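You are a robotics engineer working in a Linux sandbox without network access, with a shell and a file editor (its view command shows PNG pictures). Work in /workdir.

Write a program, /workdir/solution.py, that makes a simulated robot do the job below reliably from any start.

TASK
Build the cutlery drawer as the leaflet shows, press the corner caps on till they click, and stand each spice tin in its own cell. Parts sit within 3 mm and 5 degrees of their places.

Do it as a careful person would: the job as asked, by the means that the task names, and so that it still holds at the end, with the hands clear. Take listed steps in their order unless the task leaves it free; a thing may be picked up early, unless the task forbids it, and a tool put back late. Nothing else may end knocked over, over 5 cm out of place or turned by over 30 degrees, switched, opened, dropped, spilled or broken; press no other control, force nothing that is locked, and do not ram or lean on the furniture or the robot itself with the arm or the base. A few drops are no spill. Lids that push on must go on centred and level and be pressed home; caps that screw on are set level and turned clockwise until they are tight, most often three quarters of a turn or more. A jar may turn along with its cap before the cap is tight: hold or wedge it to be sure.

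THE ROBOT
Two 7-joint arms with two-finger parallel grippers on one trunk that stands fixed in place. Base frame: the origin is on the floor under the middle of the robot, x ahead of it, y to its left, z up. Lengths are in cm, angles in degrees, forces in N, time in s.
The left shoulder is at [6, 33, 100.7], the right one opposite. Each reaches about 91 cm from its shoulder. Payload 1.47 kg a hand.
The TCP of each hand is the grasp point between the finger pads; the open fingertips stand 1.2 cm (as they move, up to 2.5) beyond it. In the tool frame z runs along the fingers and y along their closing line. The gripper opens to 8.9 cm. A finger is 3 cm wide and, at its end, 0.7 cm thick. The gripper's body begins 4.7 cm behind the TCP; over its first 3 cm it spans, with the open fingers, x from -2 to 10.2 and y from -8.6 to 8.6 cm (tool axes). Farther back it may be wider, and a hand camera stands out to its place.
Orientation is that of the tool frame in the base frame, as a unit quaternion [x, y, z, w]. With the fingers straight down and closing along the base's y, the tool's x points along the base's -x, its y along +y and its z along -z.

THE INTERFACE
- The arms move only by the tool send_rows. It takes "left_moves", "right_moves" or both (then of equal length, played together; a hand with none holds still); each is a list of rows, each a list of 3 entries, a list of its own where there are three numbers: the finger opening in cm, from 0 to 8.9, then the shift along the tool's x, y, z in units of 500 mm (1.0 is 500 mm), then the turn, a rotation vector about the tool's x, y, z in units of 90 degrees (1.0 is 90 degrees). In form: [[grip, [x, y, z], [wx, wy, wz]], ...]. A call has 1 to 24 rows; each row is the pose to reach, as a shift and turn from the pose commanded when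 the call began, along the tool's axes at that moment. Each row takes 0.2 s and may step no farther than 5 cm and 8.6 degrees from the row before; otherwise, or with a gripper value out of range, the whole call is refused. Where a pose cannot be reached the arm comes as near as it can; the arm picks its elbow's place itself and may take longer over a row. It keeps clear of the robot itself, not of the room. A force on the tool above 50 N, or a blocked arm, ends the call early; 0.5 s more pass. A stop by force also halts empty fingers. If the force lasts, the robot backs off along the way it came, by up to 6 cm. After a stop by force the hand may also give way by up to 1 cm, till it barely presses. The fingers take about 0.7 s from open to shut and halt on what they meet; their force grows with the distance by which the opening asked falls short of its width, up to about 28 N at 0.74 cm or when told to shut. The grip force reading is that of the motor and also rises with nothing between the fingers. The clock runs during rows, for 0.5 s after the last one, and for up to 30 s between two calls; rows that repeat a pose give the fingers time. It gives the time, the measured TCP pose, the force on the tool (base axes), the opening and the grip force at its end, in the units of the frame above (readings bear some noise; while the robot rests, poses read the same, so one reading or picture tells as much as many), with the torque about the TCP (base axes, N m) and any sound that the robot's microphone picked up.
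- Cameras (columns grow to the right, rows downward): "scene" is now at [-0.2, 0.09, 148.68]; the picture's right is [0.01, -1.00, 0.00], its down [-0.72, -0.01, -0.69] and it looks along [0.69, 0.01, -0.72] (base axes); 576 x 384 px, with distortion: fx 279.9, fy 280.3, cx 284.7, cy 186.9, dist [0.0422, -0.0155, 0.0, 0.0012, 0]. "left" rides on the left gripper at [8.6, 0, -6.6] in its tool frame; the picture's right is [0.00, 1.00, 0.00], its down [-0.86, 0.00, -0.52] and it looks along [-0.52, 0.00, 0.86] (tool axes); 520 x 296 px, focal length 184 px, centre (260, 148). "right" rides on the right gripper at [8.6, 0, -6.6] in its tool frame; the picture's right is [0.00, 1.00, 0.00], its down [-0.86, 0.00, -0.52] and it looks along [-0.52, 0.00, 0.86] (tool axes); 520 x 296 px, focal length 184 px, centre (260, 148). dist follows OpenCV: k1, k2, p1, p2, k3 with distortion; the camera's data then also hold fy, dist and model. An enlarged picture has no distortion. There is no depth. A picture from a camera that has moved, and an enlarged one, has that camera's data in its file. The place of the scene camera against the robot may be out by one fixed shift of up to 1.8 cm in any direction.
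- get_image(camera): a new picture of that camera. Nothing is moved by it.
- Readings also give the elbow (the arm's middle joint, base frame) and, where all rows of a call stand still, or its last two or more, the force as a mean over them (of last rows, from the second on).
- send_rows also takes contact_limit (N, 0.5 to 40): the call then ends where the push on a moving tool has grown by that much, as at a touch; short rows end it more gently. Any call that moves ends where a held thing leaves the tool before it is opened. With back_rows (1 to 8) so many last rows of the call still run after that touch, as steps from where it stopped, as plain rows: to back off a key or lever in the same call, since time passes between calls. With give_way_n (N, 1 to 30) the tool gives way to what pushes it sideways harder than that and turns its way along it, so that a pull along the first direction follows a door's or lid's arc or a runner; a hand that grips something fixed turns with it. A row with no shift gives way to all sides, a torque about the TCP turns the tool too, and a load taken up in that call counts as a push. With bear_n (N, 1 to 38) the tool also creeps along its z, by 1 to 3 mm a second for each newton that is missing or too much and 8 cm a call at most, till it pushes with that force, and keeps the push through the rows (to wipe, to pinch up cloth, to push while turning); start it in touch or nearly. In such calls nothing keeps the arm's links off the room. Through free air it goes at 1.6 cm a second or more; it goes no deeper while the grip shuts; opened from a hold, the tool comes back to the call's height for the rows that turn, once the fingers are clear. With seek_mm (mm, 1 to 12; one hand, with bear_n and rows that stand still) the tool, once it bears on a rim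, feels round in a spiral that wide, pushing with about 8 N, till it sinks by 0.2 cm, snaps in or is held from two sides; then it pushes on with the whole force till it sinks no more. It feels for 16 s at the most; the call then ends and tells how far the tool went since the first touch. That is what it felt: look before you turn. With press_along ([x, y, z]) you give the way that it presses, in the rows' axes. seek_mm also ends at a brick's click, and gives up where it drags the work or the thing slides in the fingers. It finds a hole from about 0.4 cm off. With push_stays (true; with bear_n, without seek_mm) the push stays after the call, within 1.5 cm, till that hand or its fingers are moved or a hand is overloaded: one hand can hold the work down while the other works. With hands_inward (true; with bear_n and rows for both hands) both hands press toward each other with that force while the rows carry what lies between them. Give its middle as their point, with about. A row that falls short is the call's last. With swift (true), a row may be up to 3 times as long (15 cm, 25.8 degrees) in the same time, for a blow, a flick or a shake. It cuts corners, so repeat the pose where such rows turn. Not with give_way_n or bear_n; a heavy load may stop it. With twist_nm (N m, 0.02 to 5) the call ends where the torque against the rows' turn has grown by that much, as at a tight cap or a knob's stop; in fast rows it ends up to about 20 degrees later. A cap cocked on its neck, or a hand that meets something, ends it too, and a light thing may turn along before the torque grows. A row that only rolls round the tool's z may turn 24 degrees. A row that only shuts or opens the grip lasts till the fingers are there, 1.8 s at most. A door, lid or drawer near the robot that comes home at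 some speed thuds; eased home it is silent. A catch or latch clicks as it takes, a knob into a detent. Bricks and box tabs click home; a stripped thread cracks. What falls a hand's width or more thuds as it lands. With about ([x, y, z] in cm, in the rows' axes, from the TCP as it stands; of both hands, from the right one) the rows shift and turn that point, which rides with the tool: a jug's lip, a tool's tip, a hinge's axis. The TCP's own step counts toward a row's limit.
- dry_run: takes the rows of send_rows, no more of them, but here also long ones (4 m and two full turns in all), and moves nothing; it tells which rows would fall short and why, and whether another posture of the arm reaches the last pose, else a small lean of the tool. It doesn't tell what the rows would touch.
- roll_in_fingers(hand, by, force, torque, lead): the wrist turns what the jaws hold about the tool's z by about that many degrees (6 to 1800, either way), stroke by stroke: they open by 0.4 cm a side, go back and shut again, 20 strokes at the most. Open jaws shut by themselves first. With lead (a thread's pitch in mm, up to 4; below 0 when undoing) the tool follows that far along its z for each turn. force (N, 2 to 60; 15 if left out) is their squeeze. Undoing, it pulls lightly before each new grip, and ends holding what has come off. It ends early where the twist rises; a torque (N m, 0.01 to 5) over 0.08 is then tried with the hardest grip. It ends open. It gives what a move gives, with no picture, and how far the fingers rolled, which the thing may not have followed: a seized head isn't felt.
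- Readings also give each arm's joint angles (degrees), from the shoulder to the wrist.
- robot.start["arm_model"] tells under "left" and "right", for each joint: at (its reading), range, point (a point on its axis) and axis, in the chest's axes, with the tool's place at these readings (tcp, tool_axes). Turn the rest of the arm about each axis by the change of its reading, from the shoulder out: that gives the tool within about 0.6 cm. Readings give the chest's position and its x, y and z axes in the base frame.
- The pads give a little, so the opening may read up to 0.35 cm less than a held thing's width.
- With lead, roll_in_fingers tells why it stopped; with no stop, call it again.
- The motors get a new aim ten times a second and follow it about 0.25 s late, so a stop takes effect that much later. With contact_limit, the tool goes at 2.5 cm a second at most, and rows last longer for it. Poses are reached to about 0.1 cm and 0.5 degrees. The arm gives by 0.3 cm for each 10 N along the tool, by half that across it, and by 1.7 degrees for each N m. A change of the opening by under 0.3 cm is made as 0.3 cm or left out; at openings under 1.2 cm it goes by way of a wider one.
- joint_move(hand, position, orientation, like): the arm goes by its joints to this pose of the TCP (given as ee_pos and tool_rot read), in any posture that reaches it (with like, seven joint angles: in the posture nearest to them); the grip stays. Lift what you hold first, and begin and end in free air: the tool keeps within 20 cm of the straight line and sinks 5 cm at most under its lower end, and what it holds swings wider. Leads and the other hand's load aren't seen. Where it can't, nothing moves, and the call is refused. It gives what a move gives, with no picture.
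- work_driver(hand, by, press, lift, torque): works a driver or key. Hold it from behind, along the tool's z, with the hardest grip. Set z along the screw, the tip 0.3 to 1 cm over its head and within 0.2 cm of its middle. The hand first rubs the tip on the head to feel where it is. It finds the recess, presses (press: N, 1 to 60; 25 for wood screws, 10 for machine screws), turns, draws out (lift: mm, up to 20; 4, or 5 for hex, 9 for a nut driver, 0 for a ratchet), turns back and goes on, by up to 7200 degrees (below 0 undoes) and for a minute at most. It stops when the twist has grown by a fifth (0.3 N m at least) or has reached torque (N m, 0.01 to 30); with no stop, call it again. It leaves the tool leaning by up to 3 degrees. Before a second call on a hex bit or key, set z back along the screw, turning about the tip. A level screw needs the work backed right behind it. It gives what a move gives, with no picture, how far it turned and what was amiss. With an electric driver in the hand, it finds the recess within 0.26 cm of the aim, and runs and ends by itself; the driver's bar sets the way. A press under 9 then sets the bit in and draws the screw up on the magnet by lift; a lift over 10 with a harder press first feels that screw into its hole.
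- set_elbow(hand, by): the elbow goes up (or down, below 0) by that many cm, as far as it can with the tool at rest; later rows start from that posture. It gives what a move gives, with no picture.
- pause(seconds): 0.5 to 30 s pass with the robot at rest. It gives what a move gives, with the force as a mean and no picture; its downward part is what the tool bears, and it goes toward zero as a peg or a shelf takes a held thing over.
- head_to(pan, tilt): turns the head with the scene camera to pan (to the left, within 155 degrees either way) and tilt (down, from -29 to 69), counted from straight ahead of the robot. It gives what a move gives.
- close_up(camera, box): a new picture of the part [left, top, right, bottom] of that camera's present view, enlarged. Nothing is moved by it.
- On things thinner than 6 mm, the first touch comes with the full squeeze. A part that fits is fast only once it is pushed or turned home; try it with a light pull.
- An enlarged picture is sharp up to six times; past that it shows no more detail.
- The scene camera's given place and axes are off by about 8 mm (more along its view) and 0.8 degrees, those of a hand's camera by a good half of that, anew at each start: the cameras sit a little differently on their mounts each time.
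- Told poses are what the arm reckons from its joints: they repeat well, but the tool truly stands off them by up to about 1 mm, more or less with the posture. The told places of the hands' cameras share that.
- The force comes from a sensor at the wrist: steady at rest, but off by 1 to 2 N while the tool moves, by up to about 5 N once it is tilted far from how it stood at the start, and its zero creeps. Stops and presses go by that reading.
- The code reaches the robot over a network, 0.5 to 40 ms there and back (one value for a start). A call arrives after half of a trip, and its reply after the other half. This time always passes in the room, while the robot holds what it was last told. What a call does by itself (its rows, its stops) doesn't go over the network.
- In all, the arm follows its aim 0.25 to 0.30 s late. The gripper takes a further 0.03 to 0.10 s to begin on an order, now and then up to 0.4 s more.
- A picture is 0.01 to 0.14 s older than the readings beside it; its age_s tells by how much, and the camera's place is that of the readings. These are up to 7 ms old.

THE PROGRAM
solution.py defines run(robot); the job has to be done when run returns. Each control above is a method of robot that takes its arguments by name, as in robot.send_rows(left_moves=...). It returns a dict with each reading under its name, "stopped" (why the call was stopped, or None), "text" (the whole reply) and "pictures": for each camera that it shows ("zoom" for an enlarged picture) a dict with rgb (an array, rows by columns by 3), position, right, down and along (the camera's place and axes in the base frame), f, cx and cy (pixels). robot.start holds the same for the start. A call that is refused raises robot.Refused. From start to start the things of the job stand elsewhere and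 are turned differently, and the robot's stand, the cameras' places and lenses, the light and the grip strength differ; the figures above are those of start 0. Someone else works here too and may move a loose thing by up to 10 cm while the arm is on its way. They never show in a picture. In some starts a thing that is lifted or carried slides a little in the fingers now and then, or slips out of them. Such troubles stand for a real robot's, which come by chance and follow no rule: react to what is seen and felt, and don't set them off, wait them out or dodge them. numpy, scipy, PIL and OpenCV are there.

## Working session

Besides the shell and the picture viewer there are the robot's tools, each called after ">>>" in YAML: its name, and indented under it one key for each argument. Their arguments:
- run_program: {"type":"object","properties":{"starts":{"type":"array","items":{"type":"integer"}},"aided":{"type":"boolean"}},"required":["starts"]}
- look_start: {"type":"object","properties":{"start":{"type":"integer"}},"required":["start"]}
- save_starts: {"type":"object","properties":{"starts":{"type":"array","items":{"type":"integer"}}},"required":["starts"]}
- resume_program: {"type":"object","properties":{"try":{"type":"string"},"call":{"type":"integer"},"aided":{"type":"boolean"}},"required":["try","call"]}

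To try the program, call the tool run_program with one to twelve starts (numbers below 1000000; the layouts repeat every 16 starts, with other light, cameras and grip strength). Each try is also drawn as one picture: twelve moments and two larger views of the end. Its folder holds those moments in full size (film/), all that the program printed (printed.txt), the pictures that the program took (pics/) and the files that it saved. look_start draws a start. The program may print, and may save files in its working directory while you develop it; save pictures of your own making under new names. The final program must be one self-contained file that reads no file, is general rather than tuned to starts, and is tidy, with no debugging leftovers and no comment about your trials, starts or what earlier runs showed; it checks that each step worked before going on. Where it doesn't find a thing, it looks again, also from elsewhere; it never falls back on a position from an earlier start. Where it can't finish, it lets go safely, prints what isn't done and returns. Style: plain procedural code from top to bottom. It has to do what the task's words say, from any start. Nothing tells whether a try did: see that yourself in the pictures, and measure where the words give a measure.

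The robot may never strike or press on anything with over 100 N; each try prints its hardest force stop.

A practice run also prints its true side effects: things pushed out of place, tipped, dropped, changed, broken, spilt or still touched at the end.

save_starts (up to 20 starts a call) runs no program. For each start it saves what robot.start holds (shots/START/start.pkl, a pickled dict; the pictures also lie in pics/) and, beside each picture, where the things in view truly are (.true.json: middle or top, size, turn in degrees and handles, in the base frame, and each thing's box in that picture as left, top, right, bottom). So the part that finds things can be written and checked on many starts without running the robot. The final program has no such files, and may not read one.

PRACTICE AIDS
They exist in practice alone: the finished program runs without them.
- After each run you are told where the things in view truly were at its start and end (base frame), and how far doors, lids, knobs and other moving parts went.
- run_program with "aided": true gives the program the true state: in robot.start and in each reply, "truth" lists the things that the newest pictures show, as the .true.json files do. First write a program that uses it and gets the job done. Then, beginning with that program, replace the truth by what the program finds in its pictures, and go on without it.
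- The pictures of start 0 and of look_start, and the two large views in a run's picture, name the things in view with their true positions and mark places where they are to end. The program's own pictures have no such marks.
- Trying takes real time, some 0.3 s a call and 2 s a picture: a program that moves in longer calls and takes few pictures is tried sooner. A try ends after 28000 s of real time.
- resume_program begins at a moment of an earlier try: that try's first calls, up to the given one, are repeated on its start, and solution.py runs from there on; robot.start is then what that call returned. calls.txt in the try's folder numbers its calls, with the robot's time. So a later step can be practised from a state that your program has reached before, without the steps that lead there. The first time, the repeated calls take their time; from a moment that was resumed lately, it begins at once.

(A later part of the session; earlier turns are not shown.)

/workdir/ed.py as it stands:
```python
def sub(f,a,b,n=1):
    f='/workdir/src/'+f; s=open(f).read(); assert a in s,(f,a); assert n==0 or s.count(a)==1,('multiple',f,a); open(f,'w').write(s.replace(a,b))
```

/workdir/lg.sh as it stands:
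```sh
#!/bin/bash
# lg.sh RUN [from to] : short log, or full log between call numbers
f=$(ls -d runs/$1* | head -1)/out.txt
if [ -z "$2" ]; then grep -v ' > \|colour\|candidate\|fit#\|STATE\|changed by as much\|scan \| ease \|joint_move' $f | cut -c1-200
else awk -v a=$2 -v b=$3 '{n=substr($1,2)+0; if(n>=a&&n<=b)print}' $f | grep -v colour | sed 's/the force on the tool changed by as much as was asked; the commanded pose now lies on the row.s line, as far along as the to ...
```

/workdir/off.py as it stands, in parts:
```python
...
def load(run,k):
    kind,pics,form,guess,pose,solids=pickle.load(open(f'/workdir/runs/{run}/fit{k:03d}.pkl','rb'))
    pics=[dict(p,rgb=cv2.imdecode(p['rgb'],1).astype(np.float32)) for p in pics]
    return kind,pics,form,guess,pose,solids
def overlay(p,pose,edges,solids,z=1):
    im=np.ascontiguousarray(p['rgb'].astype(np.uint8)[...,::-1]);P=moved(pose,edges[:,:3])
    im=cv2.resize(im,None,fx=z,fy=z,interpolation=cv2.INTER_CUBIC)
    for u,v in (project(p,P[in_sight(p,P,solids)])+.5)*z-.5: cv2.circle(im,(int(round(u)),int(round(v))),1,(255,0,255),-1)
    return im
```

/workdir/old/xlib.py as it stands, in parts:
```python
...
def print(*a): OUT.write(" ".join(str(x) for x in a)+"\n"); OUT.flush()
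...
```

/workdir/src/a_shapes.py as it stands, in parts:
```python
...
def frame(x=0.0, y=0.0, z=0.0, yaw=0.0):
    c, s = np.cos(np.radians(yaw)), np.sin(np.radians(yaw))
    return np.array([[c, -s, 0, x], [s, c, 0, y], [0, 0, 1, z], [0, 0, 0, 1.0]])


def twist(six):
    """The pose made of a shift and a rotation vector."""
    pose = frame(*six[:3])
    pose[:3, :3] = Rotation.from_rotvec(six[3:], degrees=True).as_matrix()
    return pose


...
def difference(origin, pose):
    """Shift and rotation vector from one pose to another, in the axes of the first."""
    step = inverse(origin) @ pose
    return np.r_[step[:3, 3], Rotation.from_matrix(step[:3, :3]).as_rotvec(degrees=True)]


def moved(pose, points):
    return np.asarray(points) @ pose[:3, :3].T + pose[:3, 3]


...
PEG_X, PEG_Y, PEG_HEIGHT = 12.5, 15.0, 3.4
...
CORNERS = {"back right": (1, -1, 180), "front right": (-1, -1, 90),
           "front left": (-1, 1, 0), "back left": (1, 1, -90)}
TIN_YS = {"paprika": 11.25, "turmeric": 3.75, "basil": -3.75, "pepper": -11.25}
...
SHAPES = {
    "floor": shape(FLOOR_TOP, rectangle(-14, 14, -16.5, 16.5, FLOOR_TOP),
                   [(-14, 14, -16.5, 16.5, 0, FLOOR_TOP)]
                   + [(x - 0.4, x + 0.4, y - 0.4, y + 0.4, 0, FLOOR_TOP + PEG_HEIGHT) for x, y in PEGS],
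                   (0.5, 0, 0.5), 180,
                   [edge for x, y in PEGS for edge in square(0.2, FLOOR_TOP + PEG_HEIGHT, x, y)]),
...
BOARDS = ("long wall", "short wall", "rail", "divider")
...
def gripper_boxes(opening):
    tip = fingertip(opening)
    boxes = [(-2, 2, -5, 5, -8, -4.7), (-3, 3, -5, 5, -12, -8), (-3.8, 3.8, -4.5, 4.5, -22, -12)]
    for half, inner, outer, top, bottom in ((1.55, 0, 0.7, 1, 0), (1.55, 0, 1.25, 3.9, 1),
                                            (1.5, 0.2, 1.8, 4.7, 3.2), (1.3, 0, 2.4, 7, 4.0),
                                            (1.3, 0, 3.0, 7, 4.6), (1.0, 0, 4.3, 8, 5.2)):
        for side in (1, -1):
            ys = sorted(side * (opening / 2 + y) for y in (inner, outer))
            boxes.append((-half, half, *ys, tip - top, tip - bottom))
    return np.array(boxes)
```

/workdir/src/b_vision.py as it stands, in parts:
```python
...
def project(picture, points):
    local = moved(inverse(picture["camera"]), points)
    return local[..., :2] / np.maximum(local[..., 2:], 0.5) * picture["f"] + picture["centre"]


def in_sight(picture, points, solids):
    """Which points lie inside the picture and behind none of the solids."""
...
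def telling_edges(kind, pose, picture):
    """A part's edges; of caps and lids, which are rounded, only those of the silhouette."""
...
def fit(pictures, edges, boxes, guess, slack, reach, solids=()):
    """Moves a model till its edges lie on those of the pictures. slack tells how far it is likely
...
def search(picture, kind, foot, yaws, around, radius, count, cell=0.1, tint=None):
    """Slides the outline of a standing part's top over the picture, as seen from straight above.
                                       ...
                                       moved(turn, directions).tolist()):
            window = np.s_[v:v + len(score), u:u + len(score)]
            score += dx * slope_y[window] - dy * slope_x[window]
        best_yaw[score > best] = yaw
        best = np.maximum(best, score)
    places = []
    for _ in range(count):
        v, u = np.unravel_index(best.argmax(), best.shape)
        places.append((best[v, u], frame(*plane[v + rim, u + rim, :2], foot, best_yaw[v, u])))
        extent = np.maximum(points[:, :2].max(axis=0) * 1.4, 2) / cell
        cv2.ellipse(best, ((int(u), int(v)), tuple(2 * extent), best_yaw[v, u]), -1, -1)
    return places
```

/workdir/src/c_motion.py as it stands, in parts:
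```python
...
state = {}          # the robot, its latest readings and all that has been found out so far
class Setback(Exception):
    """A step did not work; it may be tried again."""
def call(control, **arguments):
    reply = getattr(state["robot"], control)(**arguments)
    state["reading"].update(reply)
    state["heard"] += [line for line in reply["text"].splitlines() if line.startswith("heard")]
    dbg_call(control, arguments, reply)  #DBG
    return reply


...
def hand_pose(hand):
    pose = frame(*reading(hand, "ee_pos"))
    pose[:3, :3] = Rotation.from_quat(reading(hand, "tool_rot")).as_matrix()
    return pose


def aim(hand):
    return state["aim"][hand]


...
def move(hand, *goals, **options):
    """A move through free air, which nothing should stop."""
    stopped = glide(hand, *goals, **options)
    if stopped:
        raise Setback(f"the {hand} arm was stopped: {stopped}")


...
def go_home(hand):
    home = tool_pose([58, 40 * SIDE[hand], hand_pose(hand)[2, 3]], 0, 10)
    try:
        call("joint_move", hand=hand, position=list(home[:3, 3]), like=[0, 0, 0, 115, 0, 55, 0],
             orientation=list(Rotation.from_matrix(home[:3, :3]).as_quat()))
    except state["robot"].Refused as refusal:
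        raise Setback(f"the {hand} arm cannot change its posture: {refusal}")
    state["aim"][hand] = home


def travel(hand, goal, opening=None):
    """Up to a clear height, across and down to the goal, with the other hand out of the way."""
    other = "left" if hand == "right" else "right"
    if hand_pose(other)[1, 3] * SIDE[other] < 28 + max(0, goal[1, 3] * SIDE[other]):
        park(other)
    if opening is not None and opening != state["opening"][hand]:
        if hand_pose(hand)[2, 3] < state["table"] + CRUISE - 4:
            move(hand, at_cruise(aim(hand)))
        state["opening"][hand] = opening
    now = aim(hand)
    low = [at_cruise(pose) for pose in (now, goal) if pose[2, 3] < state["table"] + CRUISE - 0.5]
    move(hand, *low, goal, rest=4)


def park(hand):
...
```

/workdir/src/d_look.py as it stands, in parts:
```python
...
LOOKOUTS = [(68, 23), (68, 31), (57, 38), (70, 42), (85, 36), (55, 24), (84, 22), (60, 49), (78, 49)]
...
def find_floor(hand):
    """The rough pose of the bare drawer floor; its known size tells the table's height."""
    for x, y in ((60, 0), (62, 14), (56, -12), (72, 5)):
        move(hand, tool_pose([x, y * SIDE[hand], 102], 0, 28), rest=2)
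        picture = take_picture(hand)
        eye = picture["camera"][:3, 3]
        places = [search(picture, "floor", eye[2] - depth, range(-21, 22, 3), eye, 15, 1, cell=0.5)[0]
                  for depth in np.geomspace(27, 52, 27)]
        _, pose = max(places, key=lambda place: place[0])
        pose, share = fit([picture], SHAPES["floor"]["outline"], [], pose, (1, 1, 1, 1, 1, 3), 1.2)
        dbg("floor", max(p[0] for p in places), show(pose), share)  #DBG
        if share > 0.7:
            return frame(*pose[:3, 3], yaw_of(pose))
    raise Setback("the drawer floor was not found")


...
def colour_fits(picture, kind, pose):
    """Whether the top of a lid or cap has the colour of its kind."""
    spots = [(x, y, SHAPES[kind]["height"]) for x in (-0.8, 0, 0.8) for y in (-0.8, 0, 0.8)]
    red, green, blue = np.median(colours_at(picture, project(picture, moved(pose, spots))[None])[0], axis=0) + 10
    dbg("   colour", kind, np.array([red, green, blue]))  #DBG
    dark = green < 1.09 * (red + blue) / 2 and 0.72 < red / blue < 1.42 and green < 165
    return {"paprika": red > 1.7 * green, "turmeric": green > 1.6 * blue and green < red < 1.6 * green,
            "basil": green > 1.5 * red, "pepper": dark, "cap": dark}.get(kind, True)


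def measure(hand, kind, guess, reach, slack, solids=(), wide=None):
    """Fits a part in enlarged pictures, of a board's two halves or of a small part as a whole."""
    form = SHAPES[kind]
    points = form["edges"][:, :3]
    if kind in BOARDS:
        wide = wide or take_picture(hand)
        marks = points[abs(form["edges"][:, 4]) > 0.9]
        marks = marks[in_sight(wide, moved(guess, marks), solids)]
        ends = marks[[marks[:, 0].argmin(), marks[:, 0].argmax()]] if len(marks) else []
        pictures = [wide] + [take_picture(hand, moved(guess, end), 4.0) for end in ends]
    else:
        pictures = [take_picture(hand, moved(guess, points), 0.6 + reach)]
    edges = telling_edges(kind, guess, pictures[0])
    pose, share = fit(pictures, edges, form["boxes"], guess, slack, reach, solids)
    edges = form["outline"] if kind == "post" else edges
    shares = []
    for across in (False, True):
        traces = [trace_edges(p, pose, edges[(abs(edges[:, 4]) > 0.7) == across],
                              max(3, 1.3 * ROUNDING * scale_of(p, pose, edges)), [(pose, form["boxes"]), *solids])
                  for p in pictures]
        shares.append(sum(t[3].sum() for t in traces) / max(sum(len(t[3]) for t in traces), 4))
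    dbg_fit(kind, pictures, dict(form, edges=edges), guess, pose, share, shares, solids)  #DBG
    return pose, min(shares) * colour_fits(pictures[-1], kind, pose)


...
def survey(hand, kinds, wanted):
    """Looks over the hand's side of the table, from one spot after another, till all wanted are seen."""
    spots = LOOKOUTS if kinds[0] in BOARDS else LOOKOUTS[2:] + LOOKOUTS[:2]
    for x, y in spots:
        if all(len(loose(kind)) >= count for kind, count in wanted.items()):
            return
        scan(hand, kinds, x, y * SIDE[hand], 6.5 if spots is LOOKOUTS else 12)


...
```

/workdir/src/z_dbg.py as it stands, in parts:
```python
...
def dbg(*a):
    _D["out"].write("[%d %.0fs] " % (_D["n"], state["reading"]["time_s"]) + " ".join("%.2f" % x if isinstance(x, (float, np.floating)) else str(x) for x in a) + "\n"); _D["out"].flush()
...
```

View /workdir/m1.png

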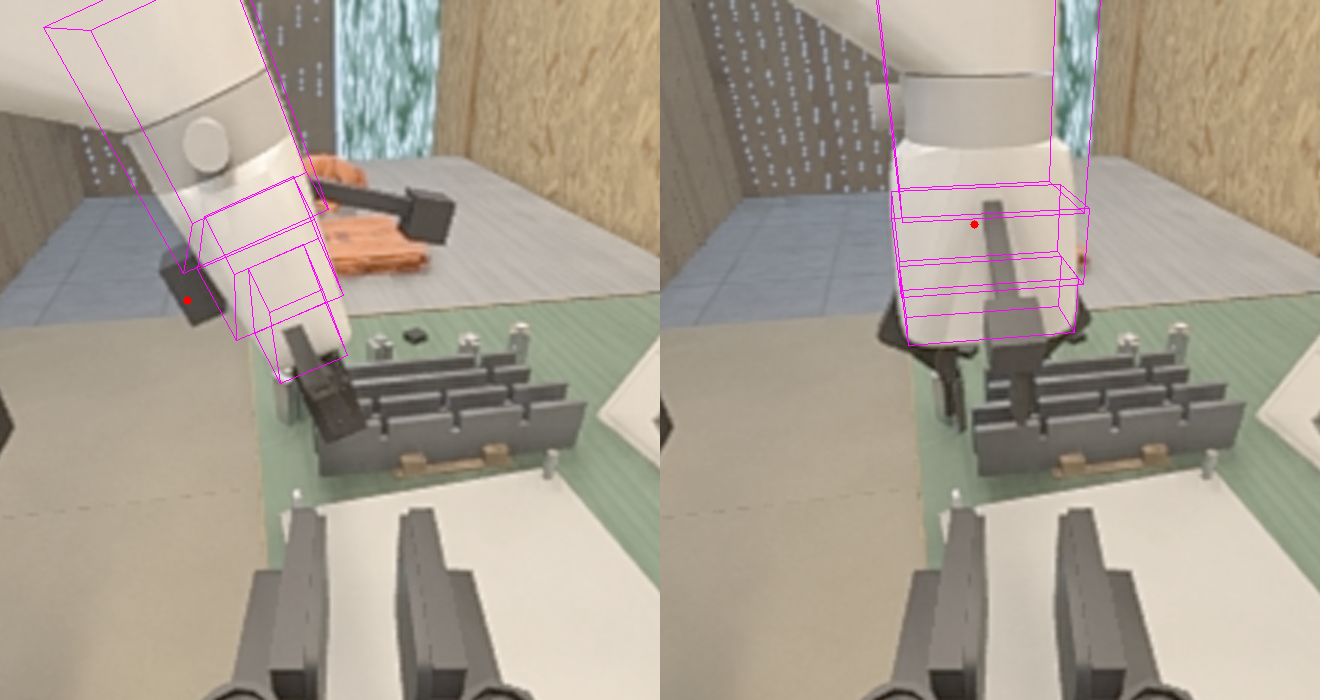

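```bash
cd /workdir; ./lg.sh 019_start0 726 818 | grep 'ease\|fit#\|set_down\|TOUCH\|SETB' | cut -c1-140 | sed -n '1,32p;58,90p'
```

```text
[726 888s] fit#142 cap (74.92 15.50 81.97 y7.4) d [ 0.03 0.1 0.1 -0. -0. -0.71] 1.00 [1. 1.]
[731 895s] fit#143 rail (69.35 -22.21 74.37 y-0.1) d [ 0. 0. -0. 0.04 0. -0. ] 0.94 [1. 1.]
[736 901s] fit#144 held rail (69.45 -22.19 74.37 y-0.2) d [ 0.1 -0.01 0. 0. -0. -0.16] 0.81 []
[740 909s] fit#145 held rail (71.25 -0.12 85.44 y98.1) d [ 0.06 0.02 -0. -0. 0. 0.01] 0.83 []
[742 909s] fit#146 drawer (64.61 -1.29 73.96 y8.6) d [-0.05 -0.07 -0.02 -0. 0. 0.46] 0.94 []
[746 913s] ease 6.54 [ 0.11 0.08 -0.1 ] [-0. 0. 0.01] [0.01 0.05] 0
[747 915s] ease 6.04 [-0.07 0.21 -0.2 ] [-0.01 -0.03 -0.01] [0.04 0.03] 0
[748 916s] ease 5.87 [ 0.01 0.1 -0. ] [0. 0. 0.] [0.04 0.04] 0
[749 917s] ease 5.63 [-0.1 0.01 -0.2 ] [ 0.01 -0.02 0.01] [-0.04 0.03] 0
[750 918s] ease 5.47 [-0. 0. 0.1] [ 0. 0.01 -0. ] [-0.04 0.04] 0
[751 920s] ease 4.75 [-0.18 0.13 -0. ] [-0. -0.03 -0.01] [0.01 0.02] 0
[752 921s] ease 4.11 [-0.01 -0.1 0. ] [ 0.01 -0. 0.01] [-0.01 0.01] 0
[753 922s] ease 3.57 [ 0.01 0.1 -0.1 ] [-0. -0.01 0. ] [0. 0.01] 0
[754 924s] ease 2.94 [ 0. -0. -0.1] [ 0.01 -0.01 0.01] [0.04 0.1 ] 0
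[755 925s] ease 2.29 [ 0.11 -0.62 -0.2 ] [-0.01 -0.01 0.03] [0.01 0.07] 0
[756 926s] ease 1.95 [-0.14 -0.28 -0.2 ] [ 0.01 -0.03 -0.02] [0.02 0.06] 0
[757 927s] ease 1.73 [ 0.15 -0.33 0.2 ] [0.01 0.03 0.02] [0.02 0.07] 0
[758 928s] ease 1.50 [-0.2 0.03 -0.1 ] [ 0.01 -0.03 0.01] [0.03 0.05] 0
[759 930s] ease 1.36 [-0.2 0.03 -0.1 ] [ 0.01 -0.03 0. ] [0.04 0.06] 0
[760 931s] ease 0.75 [-0.31 -0.05 3.9 ] [ 0.04 -0.05 0.08] [-0.02 0.05] 0
[761 935s] ease 0.74 [-1.01 -0.66 4.2 ] [ 0.01 -0.05 -0.02] [-0.1 -0.03] 1
[762 939s] ease 0.73 [ 0.91 -0.64 3.4 ] [-0.04 -0.05 0.01] [0.07 0.02] 2
[763 944s] ease 0.71 [-1.02 -1.36 3.4 ] [-0.02 -0.17 0.02] [-0.14 0.04] 3
[763 944s] SETBACK cross rail it does not go in
[767 949s] fit#147 held rail (71.14 -0.13 85.25 y98.6) d [ 0.06 0.02 -0. -0. 0. 0.02] 0.87 []
[769 949s] fit#148 drawer (64.60 -1.34 74.00 y8.5) d [-0.02 -0.04 0.02 0. -0. -0.07] 0.94 []
[773 953s] ease 6.54 [-0. 0. -0.1] [-0. -0.01 -0. ] [0.04 0.02] 0
[774 954s] ease 6.02 [ 0.08 -0.11 0.1 ] [0.02 0.03 0.01] [ 0.03 -0. ] 0
[775 955s] ease 5.78 [ 0.2 -0.03 0.1 ] [0.01 0.02 0.01] [ 0.04 -0.01] 0
[776 957s] ease 5.57 [0.11 0.08 0.1 ] [-0.01 0.01 0. ] [0.03 0.02] 0
[777 958s] ease 5.38 [ 0.08 -0.11 -0. ] [0.02 0.01 0.02] [0.06 0. ] 0
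[778 959s] ease 4.79 [-0.11 -0.08 0.1 ] [ 0.02 -0. 0.02] [ 0.08 -0. ] 0
[811 1006s] ease 1.84 [-0.34 -0.25 -0.1 ] [ 0.02 -0.04 0.01] [-0.07 0.03] 0
[812 1007s] ease 1.70 [-0.34 -0.25 -0. ] [ 0.02 -0.04 0.02] [-0.07 0. ] 0
[813 1009s] ease 1.45 [-0.23 -0.17 0.1 ] [ 0.01 -0.02 0.01] [-0.05 -0. ] 0
[814 1010s] ease 1.25 [-0.24 -0.27 -0.1 ] [ 0.04 -0.04 0.03] [-0.02 0. ] 0
[815 1011s] ease 0.66 [-0.33 -0.15 0.4 ] [ 0.01 -0.07 0.01] [-0.07 0. ] 0
[817 1014s] ! send_rows ["stopped in row 6 (right hand): TOUCH"]
[817 1014s] set_down 0.66 [ 1.4 -0.5 1.1]
[817 1014s] SETBACK cross rail it does not go all the way down
```

```bash
cd /workdir
cat off.py; grep 'fit#' runs/019_start1/out.txt | tail -12 | cut -c1-120; ls runs/019_start1/pics | tail -5
```

```text
import pickle,glob,sys
exec(open('/workdir/src/a_shapes.py').read()+open('/workdir/src/b_vision.py').read())
np.set_printoptions(suppress=True, precision=3, linewidth=250)
def load(run,k):
    kind,pics,form,guess,pose,solids=pickle.load(open(f'/workdir/runs/{run}/fit{k:03d}.pkl','rb'))
    pics=[dict(p,rgb=cv2.imdecode(p['rgb'],1).astype(np.float32)) for p in pics]
    return kind,pics,form,guess,pose,solids
def overlay(p,pose,edges,solids,z=1):
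    im=np.ascontiguousarray(p['rgb'].astype(np.uint8)[...,::-1]);P=moved(pose,edges[:,:3])
    im=cv2.resize(im,None,fx=z,fy=z,interpolation=cv2.INTER_CUBIC)
    for u,v in (project(p,P[in_sight(p,P,solids)])+.5)*z-.5: cv2.circle(im,(int(round(u)),int(round(v))),1,(255,0,255),-1)
    return im
[819 1011s]    fit#154 basil (87.10 -31.04 74.02 y2.4) d [-0.01 -0.02 -0.01  0.   -0.    2.4 ] 1.00 [1. 1.]
[821 1014s]    fit#155 basil (87.09 -31.01 74.00 y0.7) d [-0.01  0.03 -0.01  0.    0.   -1.65] 1.00 [1. 1.]
[827 1020s]    fit#156 held basil (87.06 -31.00 73.83 y0.9 lean0.4) d [ 0.02  0.03 -0.16 -0.07  0.1   0.  ] 0.98 []
[830 1025s]    fit#157 held basil (71.30 -5.86 83.11 y38.4) d [-0.    0.01 -0.01 -0.01  0.03  0.  ] 0.98 []
[832 1025s]    fit#158 drawer (64.91 -0.76 74.01 y8.8) d [ 0.04  0.05 -0.02 -0.    0.    0.09] 0.94 []
[848 1048s]    fit#159 basil (75.06 -3.01 75.52 y38.8) d [ 0.02 -0.04 -0.09  0.    0.   -0.03] 0.99 [1. 1.]
[851 1052s]    fit#160 pepper (67.51 -45.37 74.02 y1.2) d [-0.01  0.01 -0.01  0.    0.    1.16] 1.00 [1. 1.]
[853 1057s]    fit#161 pepper (67.56 -45.34 74.00 y2.3) d [ 0.05  0.02 -0.01 -0.   -0.    1.11] 1.00 [1. 1.]
[859 1064s]    fit#162 held pepper (67.56 -45.34 73.81 y2.0) d [ 0.04 -0.   -0.19  0.    0.05 -0.  ] 1.00 []
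[862 1069s]    fit#163 held pepper (71.79 -8.80 83.16 y38.8 lean0.5) d [-0.    0.   -0.01 -0.01 -0.01 -0.  ] 0.98 []
[864 1069s]    fit#164 drawer (64.95 -0.75 73.98 y8.9) d [ 0.04  0.   -0.05 -0.    0.    0.07] 0.88 []
[880 1091s]    fit#165 pepper (76.26 -10.33 75.54 y38.7) d [ 0.06  0.01 -0.03 -0.    0.   -0.22] 0.99 [1. 1.]
921_right.png
922_zoom.json
922_zoom.png
938_zoom.json
938_zoom.png
```

```bash
cd /workdir && cat > t1.py <<'E'
from off import *
import re
ims=[]
for run in ('019_start1','019_start4'):
  ks=[int(m.group(1)) for m in re.finditer(r'fit#(\d+) drawer',open(f'runs/{run}/out.txt').read())][-8:]
  for k in ks:
    kind,pics,form,guess,pose,solids=load(run,k)
    out=[]
    for name,(sx,sy,_) in CORNERS.items():
        g=pose@frame(sx*PEG_X,sy*PEG_Y,7.8)
        p=pics[0]
        e=telling_edges('cap',g,p)
        if in_sight(p,moved(g,e[:,:3]),solids).mean()<.9: continue
        e=SHAPES['cap']['outline']
        q,s=fit([p],e,SHAPES['cap']['boxes'],g,(.2,.2,.1,.1,.1,8),.3)
        out.append((name,round(difference(g,q)[5],1),round(s,2)))
        if k==ks[-1] or k==ks[-4]:
            u=project(p,moved(q,[0,0,1]))*6
            im=cv2.copyMakeBorder(overlay(p,g,e,[],6),200,200,200,200,0); ims.append(im[int(u[1]):int(u[1])+400,int(u[0]):int(u[0])+400])
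    print(run,k,[(a,float(b),float(c)) for a,b,c in out])
cv2.imwrite('m1.png',np.hstack(ims[:4]))
E
python3 t1.py
```

```text
019_start1 122 [('front left', 0.2, 0.97), ('back left', 0.5, 0.94)]
019_start1 127 [('back right', -0.2, 0.97), ('back left', -0.3, 0.97)]
019_start1 132 [('back right', -0.6, 0.97), ('back left', 0.2, 0.97)]
019_start1 137 [('back right', -0.1, 0.94), ('back left', 1.5, 0.94)]
019_start1 145 [('back left', -0.1, 0.89)]
019_start1 152 [('back right', 0.1, 0.97), ('back left', 1.4, 0.94)]
019_start1 158 [('back right', -5.1, 0.94), ('back left', 0.8, 1.0)]
019_start1 164 [('back right', -4.8, 0.86)]
019_start4 122 [('front left', 0.1, 0.97), ('back left', 0.5, 0.94)]
019_start4 127 [('back right', -0.2, 0.94), ('back left', -0.9, 0.97)]
019_start4 132 [('back right', -0.4, 0.94), ('back left', 0.6, 0.97)]
019_start4 137 [('back right', -0.1, 0.94), ('back left', 0.6, 0.97)]
019_start4 145 [('back left', -0.5, 0.86)]
019_start4 152 [('back right', -1.1, 0.94), ('back left', 0.6, 0.94)]
019_start4 158 [('back right', -2.5, 0.94), ('back left', 0.4, 0.89)]
019_start4 164 [('back right', -2.0, 0.86)]
```

View /workdir/m1.png

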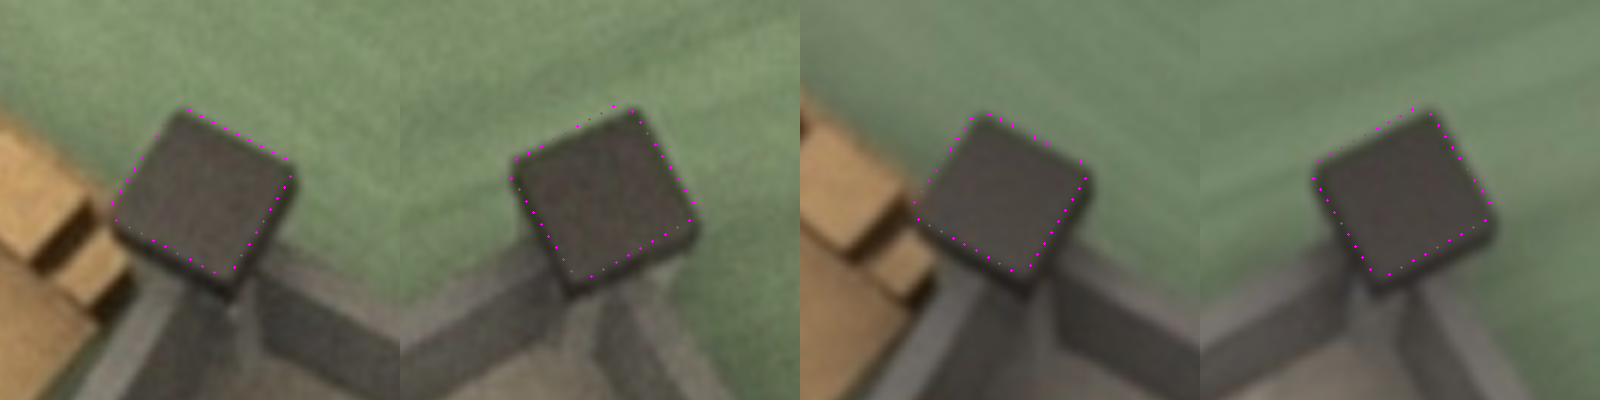

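```bash
cd /workdir && ./lg.sh 019_start1 799 816 | cut -c1-190 | grep -v '> ' ; ./lg.sh 019_start1 809 816 | cut -c1-190 | grep '> '; for s in 1 4; do grep ' ease ' runs/019_start$s/out.txt | awk '$NF>0' | cut -c1-120; done
```

```text
[799 984s] fit#152 drawer (64.88 -0.82 74.01 y8.7) d [ 0.07 0.03 -0.02 -0. 0. -0.16] 0.96 []
[802 988s] lined up [ 0.02 -0.08 -0.06 0.04 -0.07 0.07]
[803 989s] ease 6.51 [-0.02 0.32 0.3 ] [-0.07 0.02 -0.02] [-0.01 -0.09] 0
[804 990s] ease 6.05 [-0.09 -0.04 0.1 ] [-0. 0.01 -0.01] [0. 0.] 0
[805 991s] ease 5.81 [-0.17 0.15 -0. ] [-0.02 -0.01 -0.03] [ 0.05 -0.01] 0
[806 992s] ease 5.70 [-0.19 -0.07 0.5 ] [-0.05 0.02 -0.01] [ 0.02 -0.01] 0
[807 993s] ease 5.49 [-0.42 0.26 0.4 ] [-0.07 -0.03 -0.05] [0.02 0.01] 0
[808 995s] ease 4.60 [0.02 0.22 0.1 ] [-0.06 0.01 -0.02] [0.02 0.01] 0
[809 997s] ease 2.53 [-0.02 -0.22 0.1 ] [0.01 0. 0.02] [ 0.01 -0.08] 0
[810 999s] ease 0.60 [-0.19 -0.07 -0. ] [ 0. -0.01 -0.02] [ 0.01 -0.03] 0
[812 1003s] ! send_rows ["stopped in row 11 (right hand): TOUCH"]
[812 1003s] set_down -0.04 [0.5 0.2 0.4]
[816 1007s] fit#153 turmeric (73.89 4.35 75.54 y-21.1) d [ 0.03 0.01 -0.07 -0. 0. 0.18] 1.00 [1. 1.]
[816 1007s] confirm turmeric tin [ 0.03 0.01 -0.07 -0. 0. 0.18] 1.00
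[816 1007s] STATE saved basil tin
[809 997s] > right 7 [73.21 3.72 87.16] [38.8 49.92 -0.02] e [-0.09 -0.08 -0.04] [ 0.12 0.07 -0.07] 4.32 [0.7, 0.1, -0.7] [0.01, 0.05, -0.03] [ 32 45 1 84 75 4 -79]
[810 999s] > right 7 [73.22 3.77 85.23] [38.8 49.92 -0.02] e [-0.08 -0.03 0.03] [ 0.12 0.07 -0.07] 4.32 [0.6, 0.3, -0.8] [0.0, 0.04, -0.07] [ 30 48 4 82 78 2 -85]
[811 1000s] > right 1 [73.22 3.78 85.12] [38.8 49.92 -0.02] e [-0.08 -0.02 0.02] [ 0.12 0.07 -0.07] 4.32 [0.8, 0.4, -0.6] [-0.04, 0.06, -0.07] [ 30 48 4 82 79 2 -85]
[812 1003s] > right 11 [73.24 3.78 84.59] [38.25 50.23 0.4 ] e [-0.06 -0.02 -0. ] [-0.44 0.38 0.35] 4.32 [0.5, 0.2, 0.4] [-0.01, 0.06, -0.07] [ 30 48 4 81 82 3 -88]
[813 1004s] > right 2 [73.13 3.78 84.61] [38.72 49.9 -0.1 ] e [-0.17 -0.02 0.02] [ 0.03 0.05 -0.15] 5.24 [0.5, 0.4, 0.0] [-0.02, 0.04, -0.09] [ 31 48 3 82 81 3 -87]
[814 1006s] > right 8 [73.17 3.75 89.11] [38.88 49.81 -0.3 ] e [-0.13 -0.05 0.01] [ 0.2 -0.04 -0.34] 5.24 [0.6, 0.5, 0.2] [-0.04, 0.06, -0.08] [ 35 43 -3 85 72 6 -74]
[815 1007s] > right 2 [73.17 3.75 89.11] [38.88 49.81 -0.3 ] e [-0.13 -0.05 0.01] [ 0.2 -0.04 -0.34] 6.84 [0.6, 0.5, 0.0] [-0.03, 0.05, -0.08] [ 35 43 -3 85 72 6 -74]
[407 487s]    ease 5.97 [-0.46 -0.33 -0.  ] [ 0.02 -0.03  0.01] [0.01 0.01] 1
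[645 796s]    ease 5.58 [-0.28  0.14  0.1 ] [-0.03 -0.04 -0.02] [0.   0.04] 1
[652 807s]    ease 2.69 [-0.06 -0.4  -0.1 ] [ 0.03 -0.02  0.  ] [-0.    0.06] 1
[657 815s]    ease 1.66 [-0.84 -0.17 -0.1 ] [0.01 0.01 0.  ] [-0.01  0.  ] 1
[692 858s]    ease 3.56 [-0.21 -0.07 -0.1 ] [ 0.02 -0.03  0.02] [-0.07 -0.04] 1
[354 426s]    ease 6.03 [-0.3   0.05 -0.  ] [ 0.01 -0.01  0.02] [-0.05 -0.04] 1
[395 475s]    ease 5.79 [-0.13 -0.18 -0.1 ] [-0.   -0.02 -0.02] [-0.15 -0.01] 1
[632 779s]    ease 2.69 [-0.08  0.11  0.1 ] [-0.    0.04 -0.01] [-0.03 -0.01] 1
[637 787s]    ease 1.67 [ 0.01 -0.61 -0.1 ] [-0.01 -0.02  0.03] [-0.04 -0.05] 1
[639 792s]    ease 1.52 [-0.3  -0.66  0.5 ] [0.   0.07 0.05] [-0.01 -0.12] 1
[679 840s]    ease 2.68 [-1.26 -0.31 -0.5 ] [-0.02  0.04 -0.02] [-0.09  0.04] 1
```

```bash
cd /workdir; grep -h colour runs/019*/out.txt runs/017*/out.txt | sed 's/.*colour //; s/[][]//g' | awk '{k=$1; printf "%s %d %d %d\n",k,$2,$3,$4}' | sort -k1,1 -k3,3n | awk '{a[$1]=a[$1] " " $2 "/" $3 "/" $4} END{for(k in a) if(k!="cap")print k,a[k]}'; grep 'long wall' runs/019_start2/out.txt | cut -c1-150 | head -16
```

```text
basil  65/105/66 78/126/75 83/127/78 72/133/77 92/134/87 70/141/81 100/145/94 101/149/100 91/150/93 102/155/98 90/162/92 103/172/101 98/173/107 104/175/101
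divider  56/62/47 69/63/48 63/66/50 76/69/53 67/71/56 77/72/52 83/72/55 96/74/55 104/80/57 76/84/67 78/84/65 78/85/68 79/86/69 116/89/64 81/89/70 82/89/70 83/91/71 84/94/73 85/97/76 86/97/76 87/98/77 89/98/77 110/104/92 115/108/98 101/109/86 123/112/95 101/113/89 124/114/101 123/115/104 110/119/89 129/120/105 132/120/104 134/123/102 134/124/105 247/240/230
rail  63/60/58 75/88/69 100/92/81 85/93/75 95/104/83 91/105/84 122/113/97 104/114/86 104/122/98 107/122/95 112/123/92
short  0/53/59 0/61/69 0/61/72 0/62/71 0/63/70 0/65/70 0/65/72 0/66/76 0/67/72 0/68/79 0/70/81 0/74/80 0/76/65 0/76/67 0/80/90 0/81/93 0/82/94 0/84/100 0/86/95 0/87/104 0/89/103 0/91/103 0/92/110 0/94/104 0/99/81 0/102/114 0/106/120 0/110/109 0/122/123 0/123/125 0/130/124 0/131/129 0/136/134 0/146/140
long  0/62/69 0/75/82 0/77/79 0/85/97 0/88/101 0/89/102 0/89/108 0/90/103 0/90/108 0/93/102 0/93/103 0/96/106 0/96/110 0/96/112 0/96/113 0/96/115 0/98/112 0/103/119 0/112/130 0/113/118 0/124/118 0/131/128 0/138/139 0/146/143 0/158/151
turmeric  195/161/66 220/168/68 226/168/64 223/175/63 228/176/71 235/183/49 238/191/53 241/194/82 252/196/75 250/198/54 260/202/69 243/204/96 264/217/89 264/223/107 264/235/97 264/251/125
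pepper  63/61/58 65/63/61 68/65/62 68/68/62 74/68/63 75/69/62 76/70/62 78/72/62 81/75/70 198/78/68 215/78/67 237/82/65 86/82/75 86/82/78 89/82/74 86/83/71 90/83/79 92/86/79 94/89/79 97/89/80 94/91/79 242/94/84 104/95/86 102/96/90 223/96/82 224/96/87 217/97/86 223/98/91 109/103/91 247/103/84 112/109/103
post  84/70/55 90/94/95 97/97/94 93/99/103 108/102/97 105/109/111 105/113/120 113/113/110 114/115/116 110/119/126 120/120/118 118/121/116 122/122/123 122/123/117 128/124/116 120/126/126 123/126/133 127/126/124 119/128/140 131/129/127 136/130/120 119/133/133 137/134/123 133/135/145 136/135/132 130/138/142 148/141/134 143/142/142 148/143/132 153/146/134 147/148/158 144/150/156 143/151/158 160/156/158 161/157/156 157/159/172 153/161/166 178/172/159 190/178/164 183/179/169 189/180/184 177/185/180 193/193/191 204/194/180 196/200/196 193/204/201 211/204/195 217/208/192 201/209/209 220/215/218 225/215/200 208/216/213 225/217/221 235/218/206 224/220/207 212/223/221 229/226/226 231/227/220 232/229/216 236/231/226 243/232/210 234/240/225 246/241/231 245/242/240 246/242/237 246/243/237 248/244/243 236/245/234 250/245/242 256/249/245 235/251/254 245/251/235 250/253/246 261/257/260 256/259/249 259/260/253 263/260/257 263/262/260 257/263/263 263/263/263 264/263/264 252/264/264 263/264/264 264/264/261 264/264/264 264/264/264 264/264/264 264/264/264 265/264/264 265/264/264 264/265/264
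paprika  180/76/66 181/79/67 196/83/73 202/85/73 237/85/69 196/86/75 203/87/79 240/89/77 202/90/80 239/91/80 208/93/83 219/93/79 222/96/91 240/102/85 233/106/89 205/167/69
[78 102s]   candidate long wall 0.65 (69.50 20.20 74.43 y0.5)
[80 102s]    fit#17 long wall (69.45 20.22 74.43 y0.5) d [-0.05  0.02 -0.    0.25  0.   -0.04] 0.92 [1. 1.]
[80 102s]    colour long wall [112.69 130.42 109.98]
[80 102s]   candidate long wall 0.65 (69.50 24.20 74.43 y0.5)
[82 102s]    fit#18 long wall (69.50 24.20 74.43 y0.5) d [-0.   -0.   -0.    0.02 -0.   -0.04] 0.89 [1. 1.]
[82 102s]    colour long wall [ 93.64 103.79  86.  ]
[84 102s] scan 68 23 [('long wall', '(69.45 20.22 74.43 y0.5)'), ('long wall', '(69.50 24.20 74.43 y0.5)'), ('short wall', '(69.39 28.17 74.43 y0.4)')
[92 104s]   candidate long wall 0.38 (69.70 24.50 74.43 y2.0)
[94 104s]    fit#23 long wall (69.59 24.57 74.43 y2.3 lean0.3) d [-0.11  0.07 -0.   -0.35 -0.    0.31] 0.68 [0.95 0.8 ]
[94 104s]    colour long wall [75.   82.06 75.94]
[94 104s] scan 68 31 [('short wall', '(69.49 28.22 74.43 y0.5)'), ('short wall', '(69.47 32.21 74.43 y0.4)'), ('long wall', '(69.59 24.57 74.43 y2.3 l
[252 295s] plan long wall (69.45 20.22 74.43 y0.5) 5.26 left -0.59 [ 0.28 36.    0.31] [-80.68  36.    -0.  ] True
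[257 301s]    fit#71 long wall (69.42 20.23 74.42 y0.4) d [-0.02  0.01 -0.   -0.04  0.   -0.04] 0.90 [1. 1.]
[257 301s]    colour long wall [ 96.89 112.42  95.67]
[261 306s]    fit#72 held long wall (69.48 20.23 74.42 y0.4) d [ 0.06 -0.01  0.    0.    0.    0.21] 0.91 []
[261 306s] picked long wall 0.8 28.0
```

```bash
cd /workdir && cp -r src src_bak1 && python3 - <<'E'
from ed import sub
# gripper model
sub('a_shapes.py','''    boxes = [(-2, 2, -5, 5, -8, -4.7), (-3, 3, -5, 5, -12, -8), (-3.8, 3.8, -4.5, 4.5, -22, -12)]
''','''    boxes = [(-2.2, 2.2, -5, 5, -6.5, -4.7), (-3, 3, -5, 5, -12, -6.5), (-3.9, 3.9, -5, 5, -22, -12),
             (-5.9, -3, -2.8, 2.8, -12.5, -8.2), (-12, 0, -7, 7, -25, -23.5)]
''')
# refusals, aim blending
sub('c_motion.py','''    reply = getattr(state["robot"], control)(**arguments)
''','''    try:
        reply = getattr(state["robot"], control)(**arguments)
    except state["robot"].Refused as refusal:
        raise Setback(f"{control} was refused: {refusal}") from refusal
''')
sub('c_motion.py','''    try:
        call("joint_move", hand=hand, position=list(home[:3, 3]), like=[0, 0, 0, 115, 0, 55, 0],
             orientation=list(Rotation.from_matrix(home[:3, :3]).as_quat()))
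    except state["robot"].Refused as refusal:
        raise Setback(f"the {hand} arm cannot change its posture: {refusal}")
''','''    call("joint_move", hand=hand, position=list(home[:3, 3]), like=[0, 0, 0, 115, 0, 55, 0],
         orientation=list(Rotation.from_matrix(home[:3, :3]).as_quat()))
''')
sub('c_motion.py','''    """Up to a clear height, across and down to the goal, with the other hand out of the way."""
''','''    """Up to a clear height, across and down to the goal, with the other hand out of the way.
    Stops shift the arm's own aim a little, so the one kept here is then drawn toward the measured pose."""
''')
sub('c_motion.py','''    move(hand, *low, goal, rest=4)
''','''    move(hand, *low, goal, rest=4)
    state["aim"][hand] = aim(hand) @ twist(np.clip(0.3 * difference(aim(hand), hand_pose(hand)), -0.3, 0.3))
''')
# vision
sub('d_look.py','"basil": green > 1.5 * red,','"basil": green > 1.35 * max(red, blue),')
sub('d_look.py','''    dbg("   colour", kind, np.array([red, green, blue]))  #DBG
''','''    if kind == "cap" or kind in TIN_YS: dbg("   colour", kind, np.array([red, green, blue]))  #DBG
''')
sub('b_vision.py','''        places.append((best[v, u], frame(*plane[v + rim, u + rim, :2], foot, best_yaw[v, u])))
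''','''        if 4 < min(u, v) and max(u, v) < 2 * half - 4:
            places.append((best[v, u], frame(*plane[v + rim, u + rim, :2], foot, best_yaw[v, u])))
''')
sub('d_look.py','''        places = [search(picture, "floor", eye[2] - depth, range(-21, 22, 3), eye, 15, 1, cell=0.5)[0]
                  for depth in np.geomspace(27, 52, 27)]
        _, pose = max(places, key=lambda place: place[0])
''','''        places = [place for depth in np.geomspace(27, 52, 27)
                  for place in search(picture, "floor", eye[2] - depth, range(-21, 22, 3), eye, 17, 1, cell=0.5)]
        _, pose = max(places, key=lambda place: place[0], default=(0, frame()))
''')
sub('d_look.py','''    return pose, min(shares) * colour_fits''','''    return pose, min(*shares, share + 0.1 * (kind not in BOARDS)) * colour_fits''')
sub('d_look.py','6.5 if spots is LOOKOUTS else 12','7 if spots is LOOKOUTS else 12.5')
E
grep -h 'fit#' runs/019*/out.txt | grep -v 'held\|drawer' | sed 's/.*fit#[0-9]* //; s/(.*d \[[^]]*\]//' | python3 -c "
import sys,re,collections
D=collections.defaultdict(list)
for l in sys.stdin:
    m=re.match(r'(.*?) +([\d.]+) \[(.*)\]',l); s=min(map(float,m.group(3).split()))
    if s>.6: D[m.group(1)].append(float(m.group(2)))
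for k,v in D.items(): print(k,len(v),sorted(v)[:14])
"; grep -h 'fit#' runs/019*/out.txt | grep  'held\|drawer' | sed 's/.*fit#[0-9]* //; s/(.*d \[[^]]*\]//' | python3 -c "
import sys,re,collections
D=collections.defaultdict(list)
for l in sys.stdin:
    m=re.match(r'(.*?) +([\d.]+) \[(.*)\]',l); D[m.group(1)].append(float(m.group(2)))
for k,v in D.items(): print(k,len(v),sorted(v)[:14])
"
```

```text
divider 28 [0.74, 0.74, 0.74, 0.75, 0.84, 0.87, 0.87, 0.87, 0.87, 0.87, 0.87, 0.87, 0.87, 0.87]
rail 9 [0.86, 0.9, 0.91, 0.92, 0.92, 0.92, 0.94, 0.95, 0.97]
turmeric 12 [1.0, 1.0, 1.0, 1.0, 1.0, 1.0, 1.0, 1.0, 1.0, 1.0, 1.0, 1.0]
pepper 25 [0.98, 0.99, 1.0, 1.0, 1.0, 1.0, 1.0, 1.0, 1.0, 1.0, 1.0, 1.0, 1.0, 1.0]
paprika 12 [0.95, 1.0, 1.0, 1.0, 1.0, 1.0, 1.0, 1.0, 1.0, 1.0, 1.0, 1.0]
basil 10 [0.99, 1.0, 1.0, 1.0, 1.0, 1.0, 1.0, 1.0, 1.0, 1.0]
short wall 28 [0.71, 0.8, 0.84, 0.85, 0.86, 0.86, 0.88, 0.88, 0.88, 0.89, 0.89, 0.89, 0.89, 0.89]
long wall 25 [0.6, 0.68, 0.85, 0.86, 0.86, 0.86, 0.89, 0.89, 0.9, 0.9, 0.9, 0.9, 0.9, 0.92]
post 91 [0.39, 0.82, 0.85, 0.85, 0.85, 0.88, 0.88, 0.89, 0.9, 0.9, 0.9, 0.91, 0.91, 0.91]
cap 105 [0.64, 0.75, 0.81, 0.81, 0.81, 0.83, 0.84, 0.86, 0.86, 0.89, 0.92, 0.92, 0.92, 0.92]
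drawer 78 [0.49, 0.59, 0.88, 0.89, 0.9, 0.91, 0.91, 0.91, 0.91, 0.91, 0.92, 0.93, 0.93, 0.93]
held post 40 [0.91, 0.92, 0.92, 0.92, 0.92, 0.93, 0.94, 0.95, 0.95, 0.95, 0.95, 0.95, 0.95, 0.95]
held long wall 18 [0.72, 0.76, 0.83, 0.84, 0.88, 0.88, 0.89, 0.9, 0.91, 0.91, 0.91, 0.91, 0.92, 0.94]
held short wall 20 [0.29, 0.31, 0.31, 0.5, 0.8, 0.9, 0.9, 0.95, 0.95, 0.97, 0.98, 1.0, 1.0, 1.0]
held cap 30 [0.94, 0.94, 1.0, 1.0, 1.0, 1.0, 1.0, 1.0, 1.0, 1.0, 1.0, 1.0, 1.0, 1.0]
held rail 9 [0.8, 0.81, 0.83, 0.83, 0.87, 0.91, 0.93, 1.0, 1.0]
held divider 12 [1.0, 1.0, 1.0, 1.0, 1.0, 1.0, 1.0, 1.0, 1.0, 1.0, 1.0, 1.0]
held paprika 4 [0.98, 1.0, 1.0, 1.0]
held turmeric 4 [1.0, 1.0, 1.0, 1.0]
held basil 4 [0.98, 0.98, 0.98, 0.98]
held pepper 4 [0.98, 0.98, 1.0, 1.0]
```

```bash
cd /workdir && grep 'fit#' runs/019*/out.txt | grep -v 'held\|drawer' | grep '\] 0\.\(74\|75\|71\|60\|64\|39\) \[' | cut -c1-170
```

```text
runs/019_start0/out.txt:[56 90s]    fit#6 divider (69.32 -30.20 74.38 y-0.1) d [-0.08 -0.   -0.    0.14  0.   -0.1 ] 0.74 [1.   0.75]
runs/019_start0/out.txt:[58 90s]    fit#7 divider (69.30 -34.20 74.38 y-0.1) d [-0.1  -0.   -0.    0.13  0.   -0.09] 0.74 [1.   0.75]
runs/019_start0/out.txt:[103 112s]    fit#32 post (76.13 31.34 74.08 y89.1) d [ 0.04  0.07 -0.01  0.    0.   -0.93] 0.39 [0.7  0.85]
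runs/019_start0/out.txt:[526 628s]    fit#107 short wall (67.14 -16.07 75.71 y8.0) d [ 0.07 -0.09  0.01  0.01 -0.01 -0.16] 0.71 [1. 1.]
runs/019_start1/out.txt:[522 643s]    fit#108 cap (80.41 41.66 73.94 y65.1) d [-0.01 -0.01  0.    0.    0.   -0.04] 0.75 [1. 1.]
runs/019_start1/out.txt:[713 881s]    fit#134 divider (69.51 -30.11 74.43 y-0.1 lean0.4) d [-0.    0.04 -0.    0.14  0.    0.05] 0.75 [1.   0.93]
runs/019_start2/out.txt:[296 349s]    fit#76 long wall (69.41 24.42 74.43 y3.1) d [-0.18 -0.14 -0.    0.41  0.    0.78] 0.60 [0.73 0.94]
runs/019_start4/out.txt:[62 96s]    fit#7 divider (69.33 -34.19 74.39 y-0.3 lean0.3) d [-0.07  0.01 -0.    0.32  0.   -0.35] 0.74 [1.   0.75]
runs/019_start4/out.txt:[418 504s]    fit#90 cap (64.70 37.85 73.98 y-2.3) d [-0.1  -0.07 -0.01 -0.    0.   -2.29] 0.64 [1. 1.]
```

```bash
cd /workdir && python3 -c "
import cv2,numpy as np
a=cv2.imread('runs/019_start0/fit006.jpg');b=np.hstack([cv2.imread(f'runs/019_start{s}/fit{k:03d}.jpg') for s,k in ((0,32),(1,108),(4,90))])
cv2.imwrite('m1.png',np.vstack([a,b]))"
```

```text
(no output)
```

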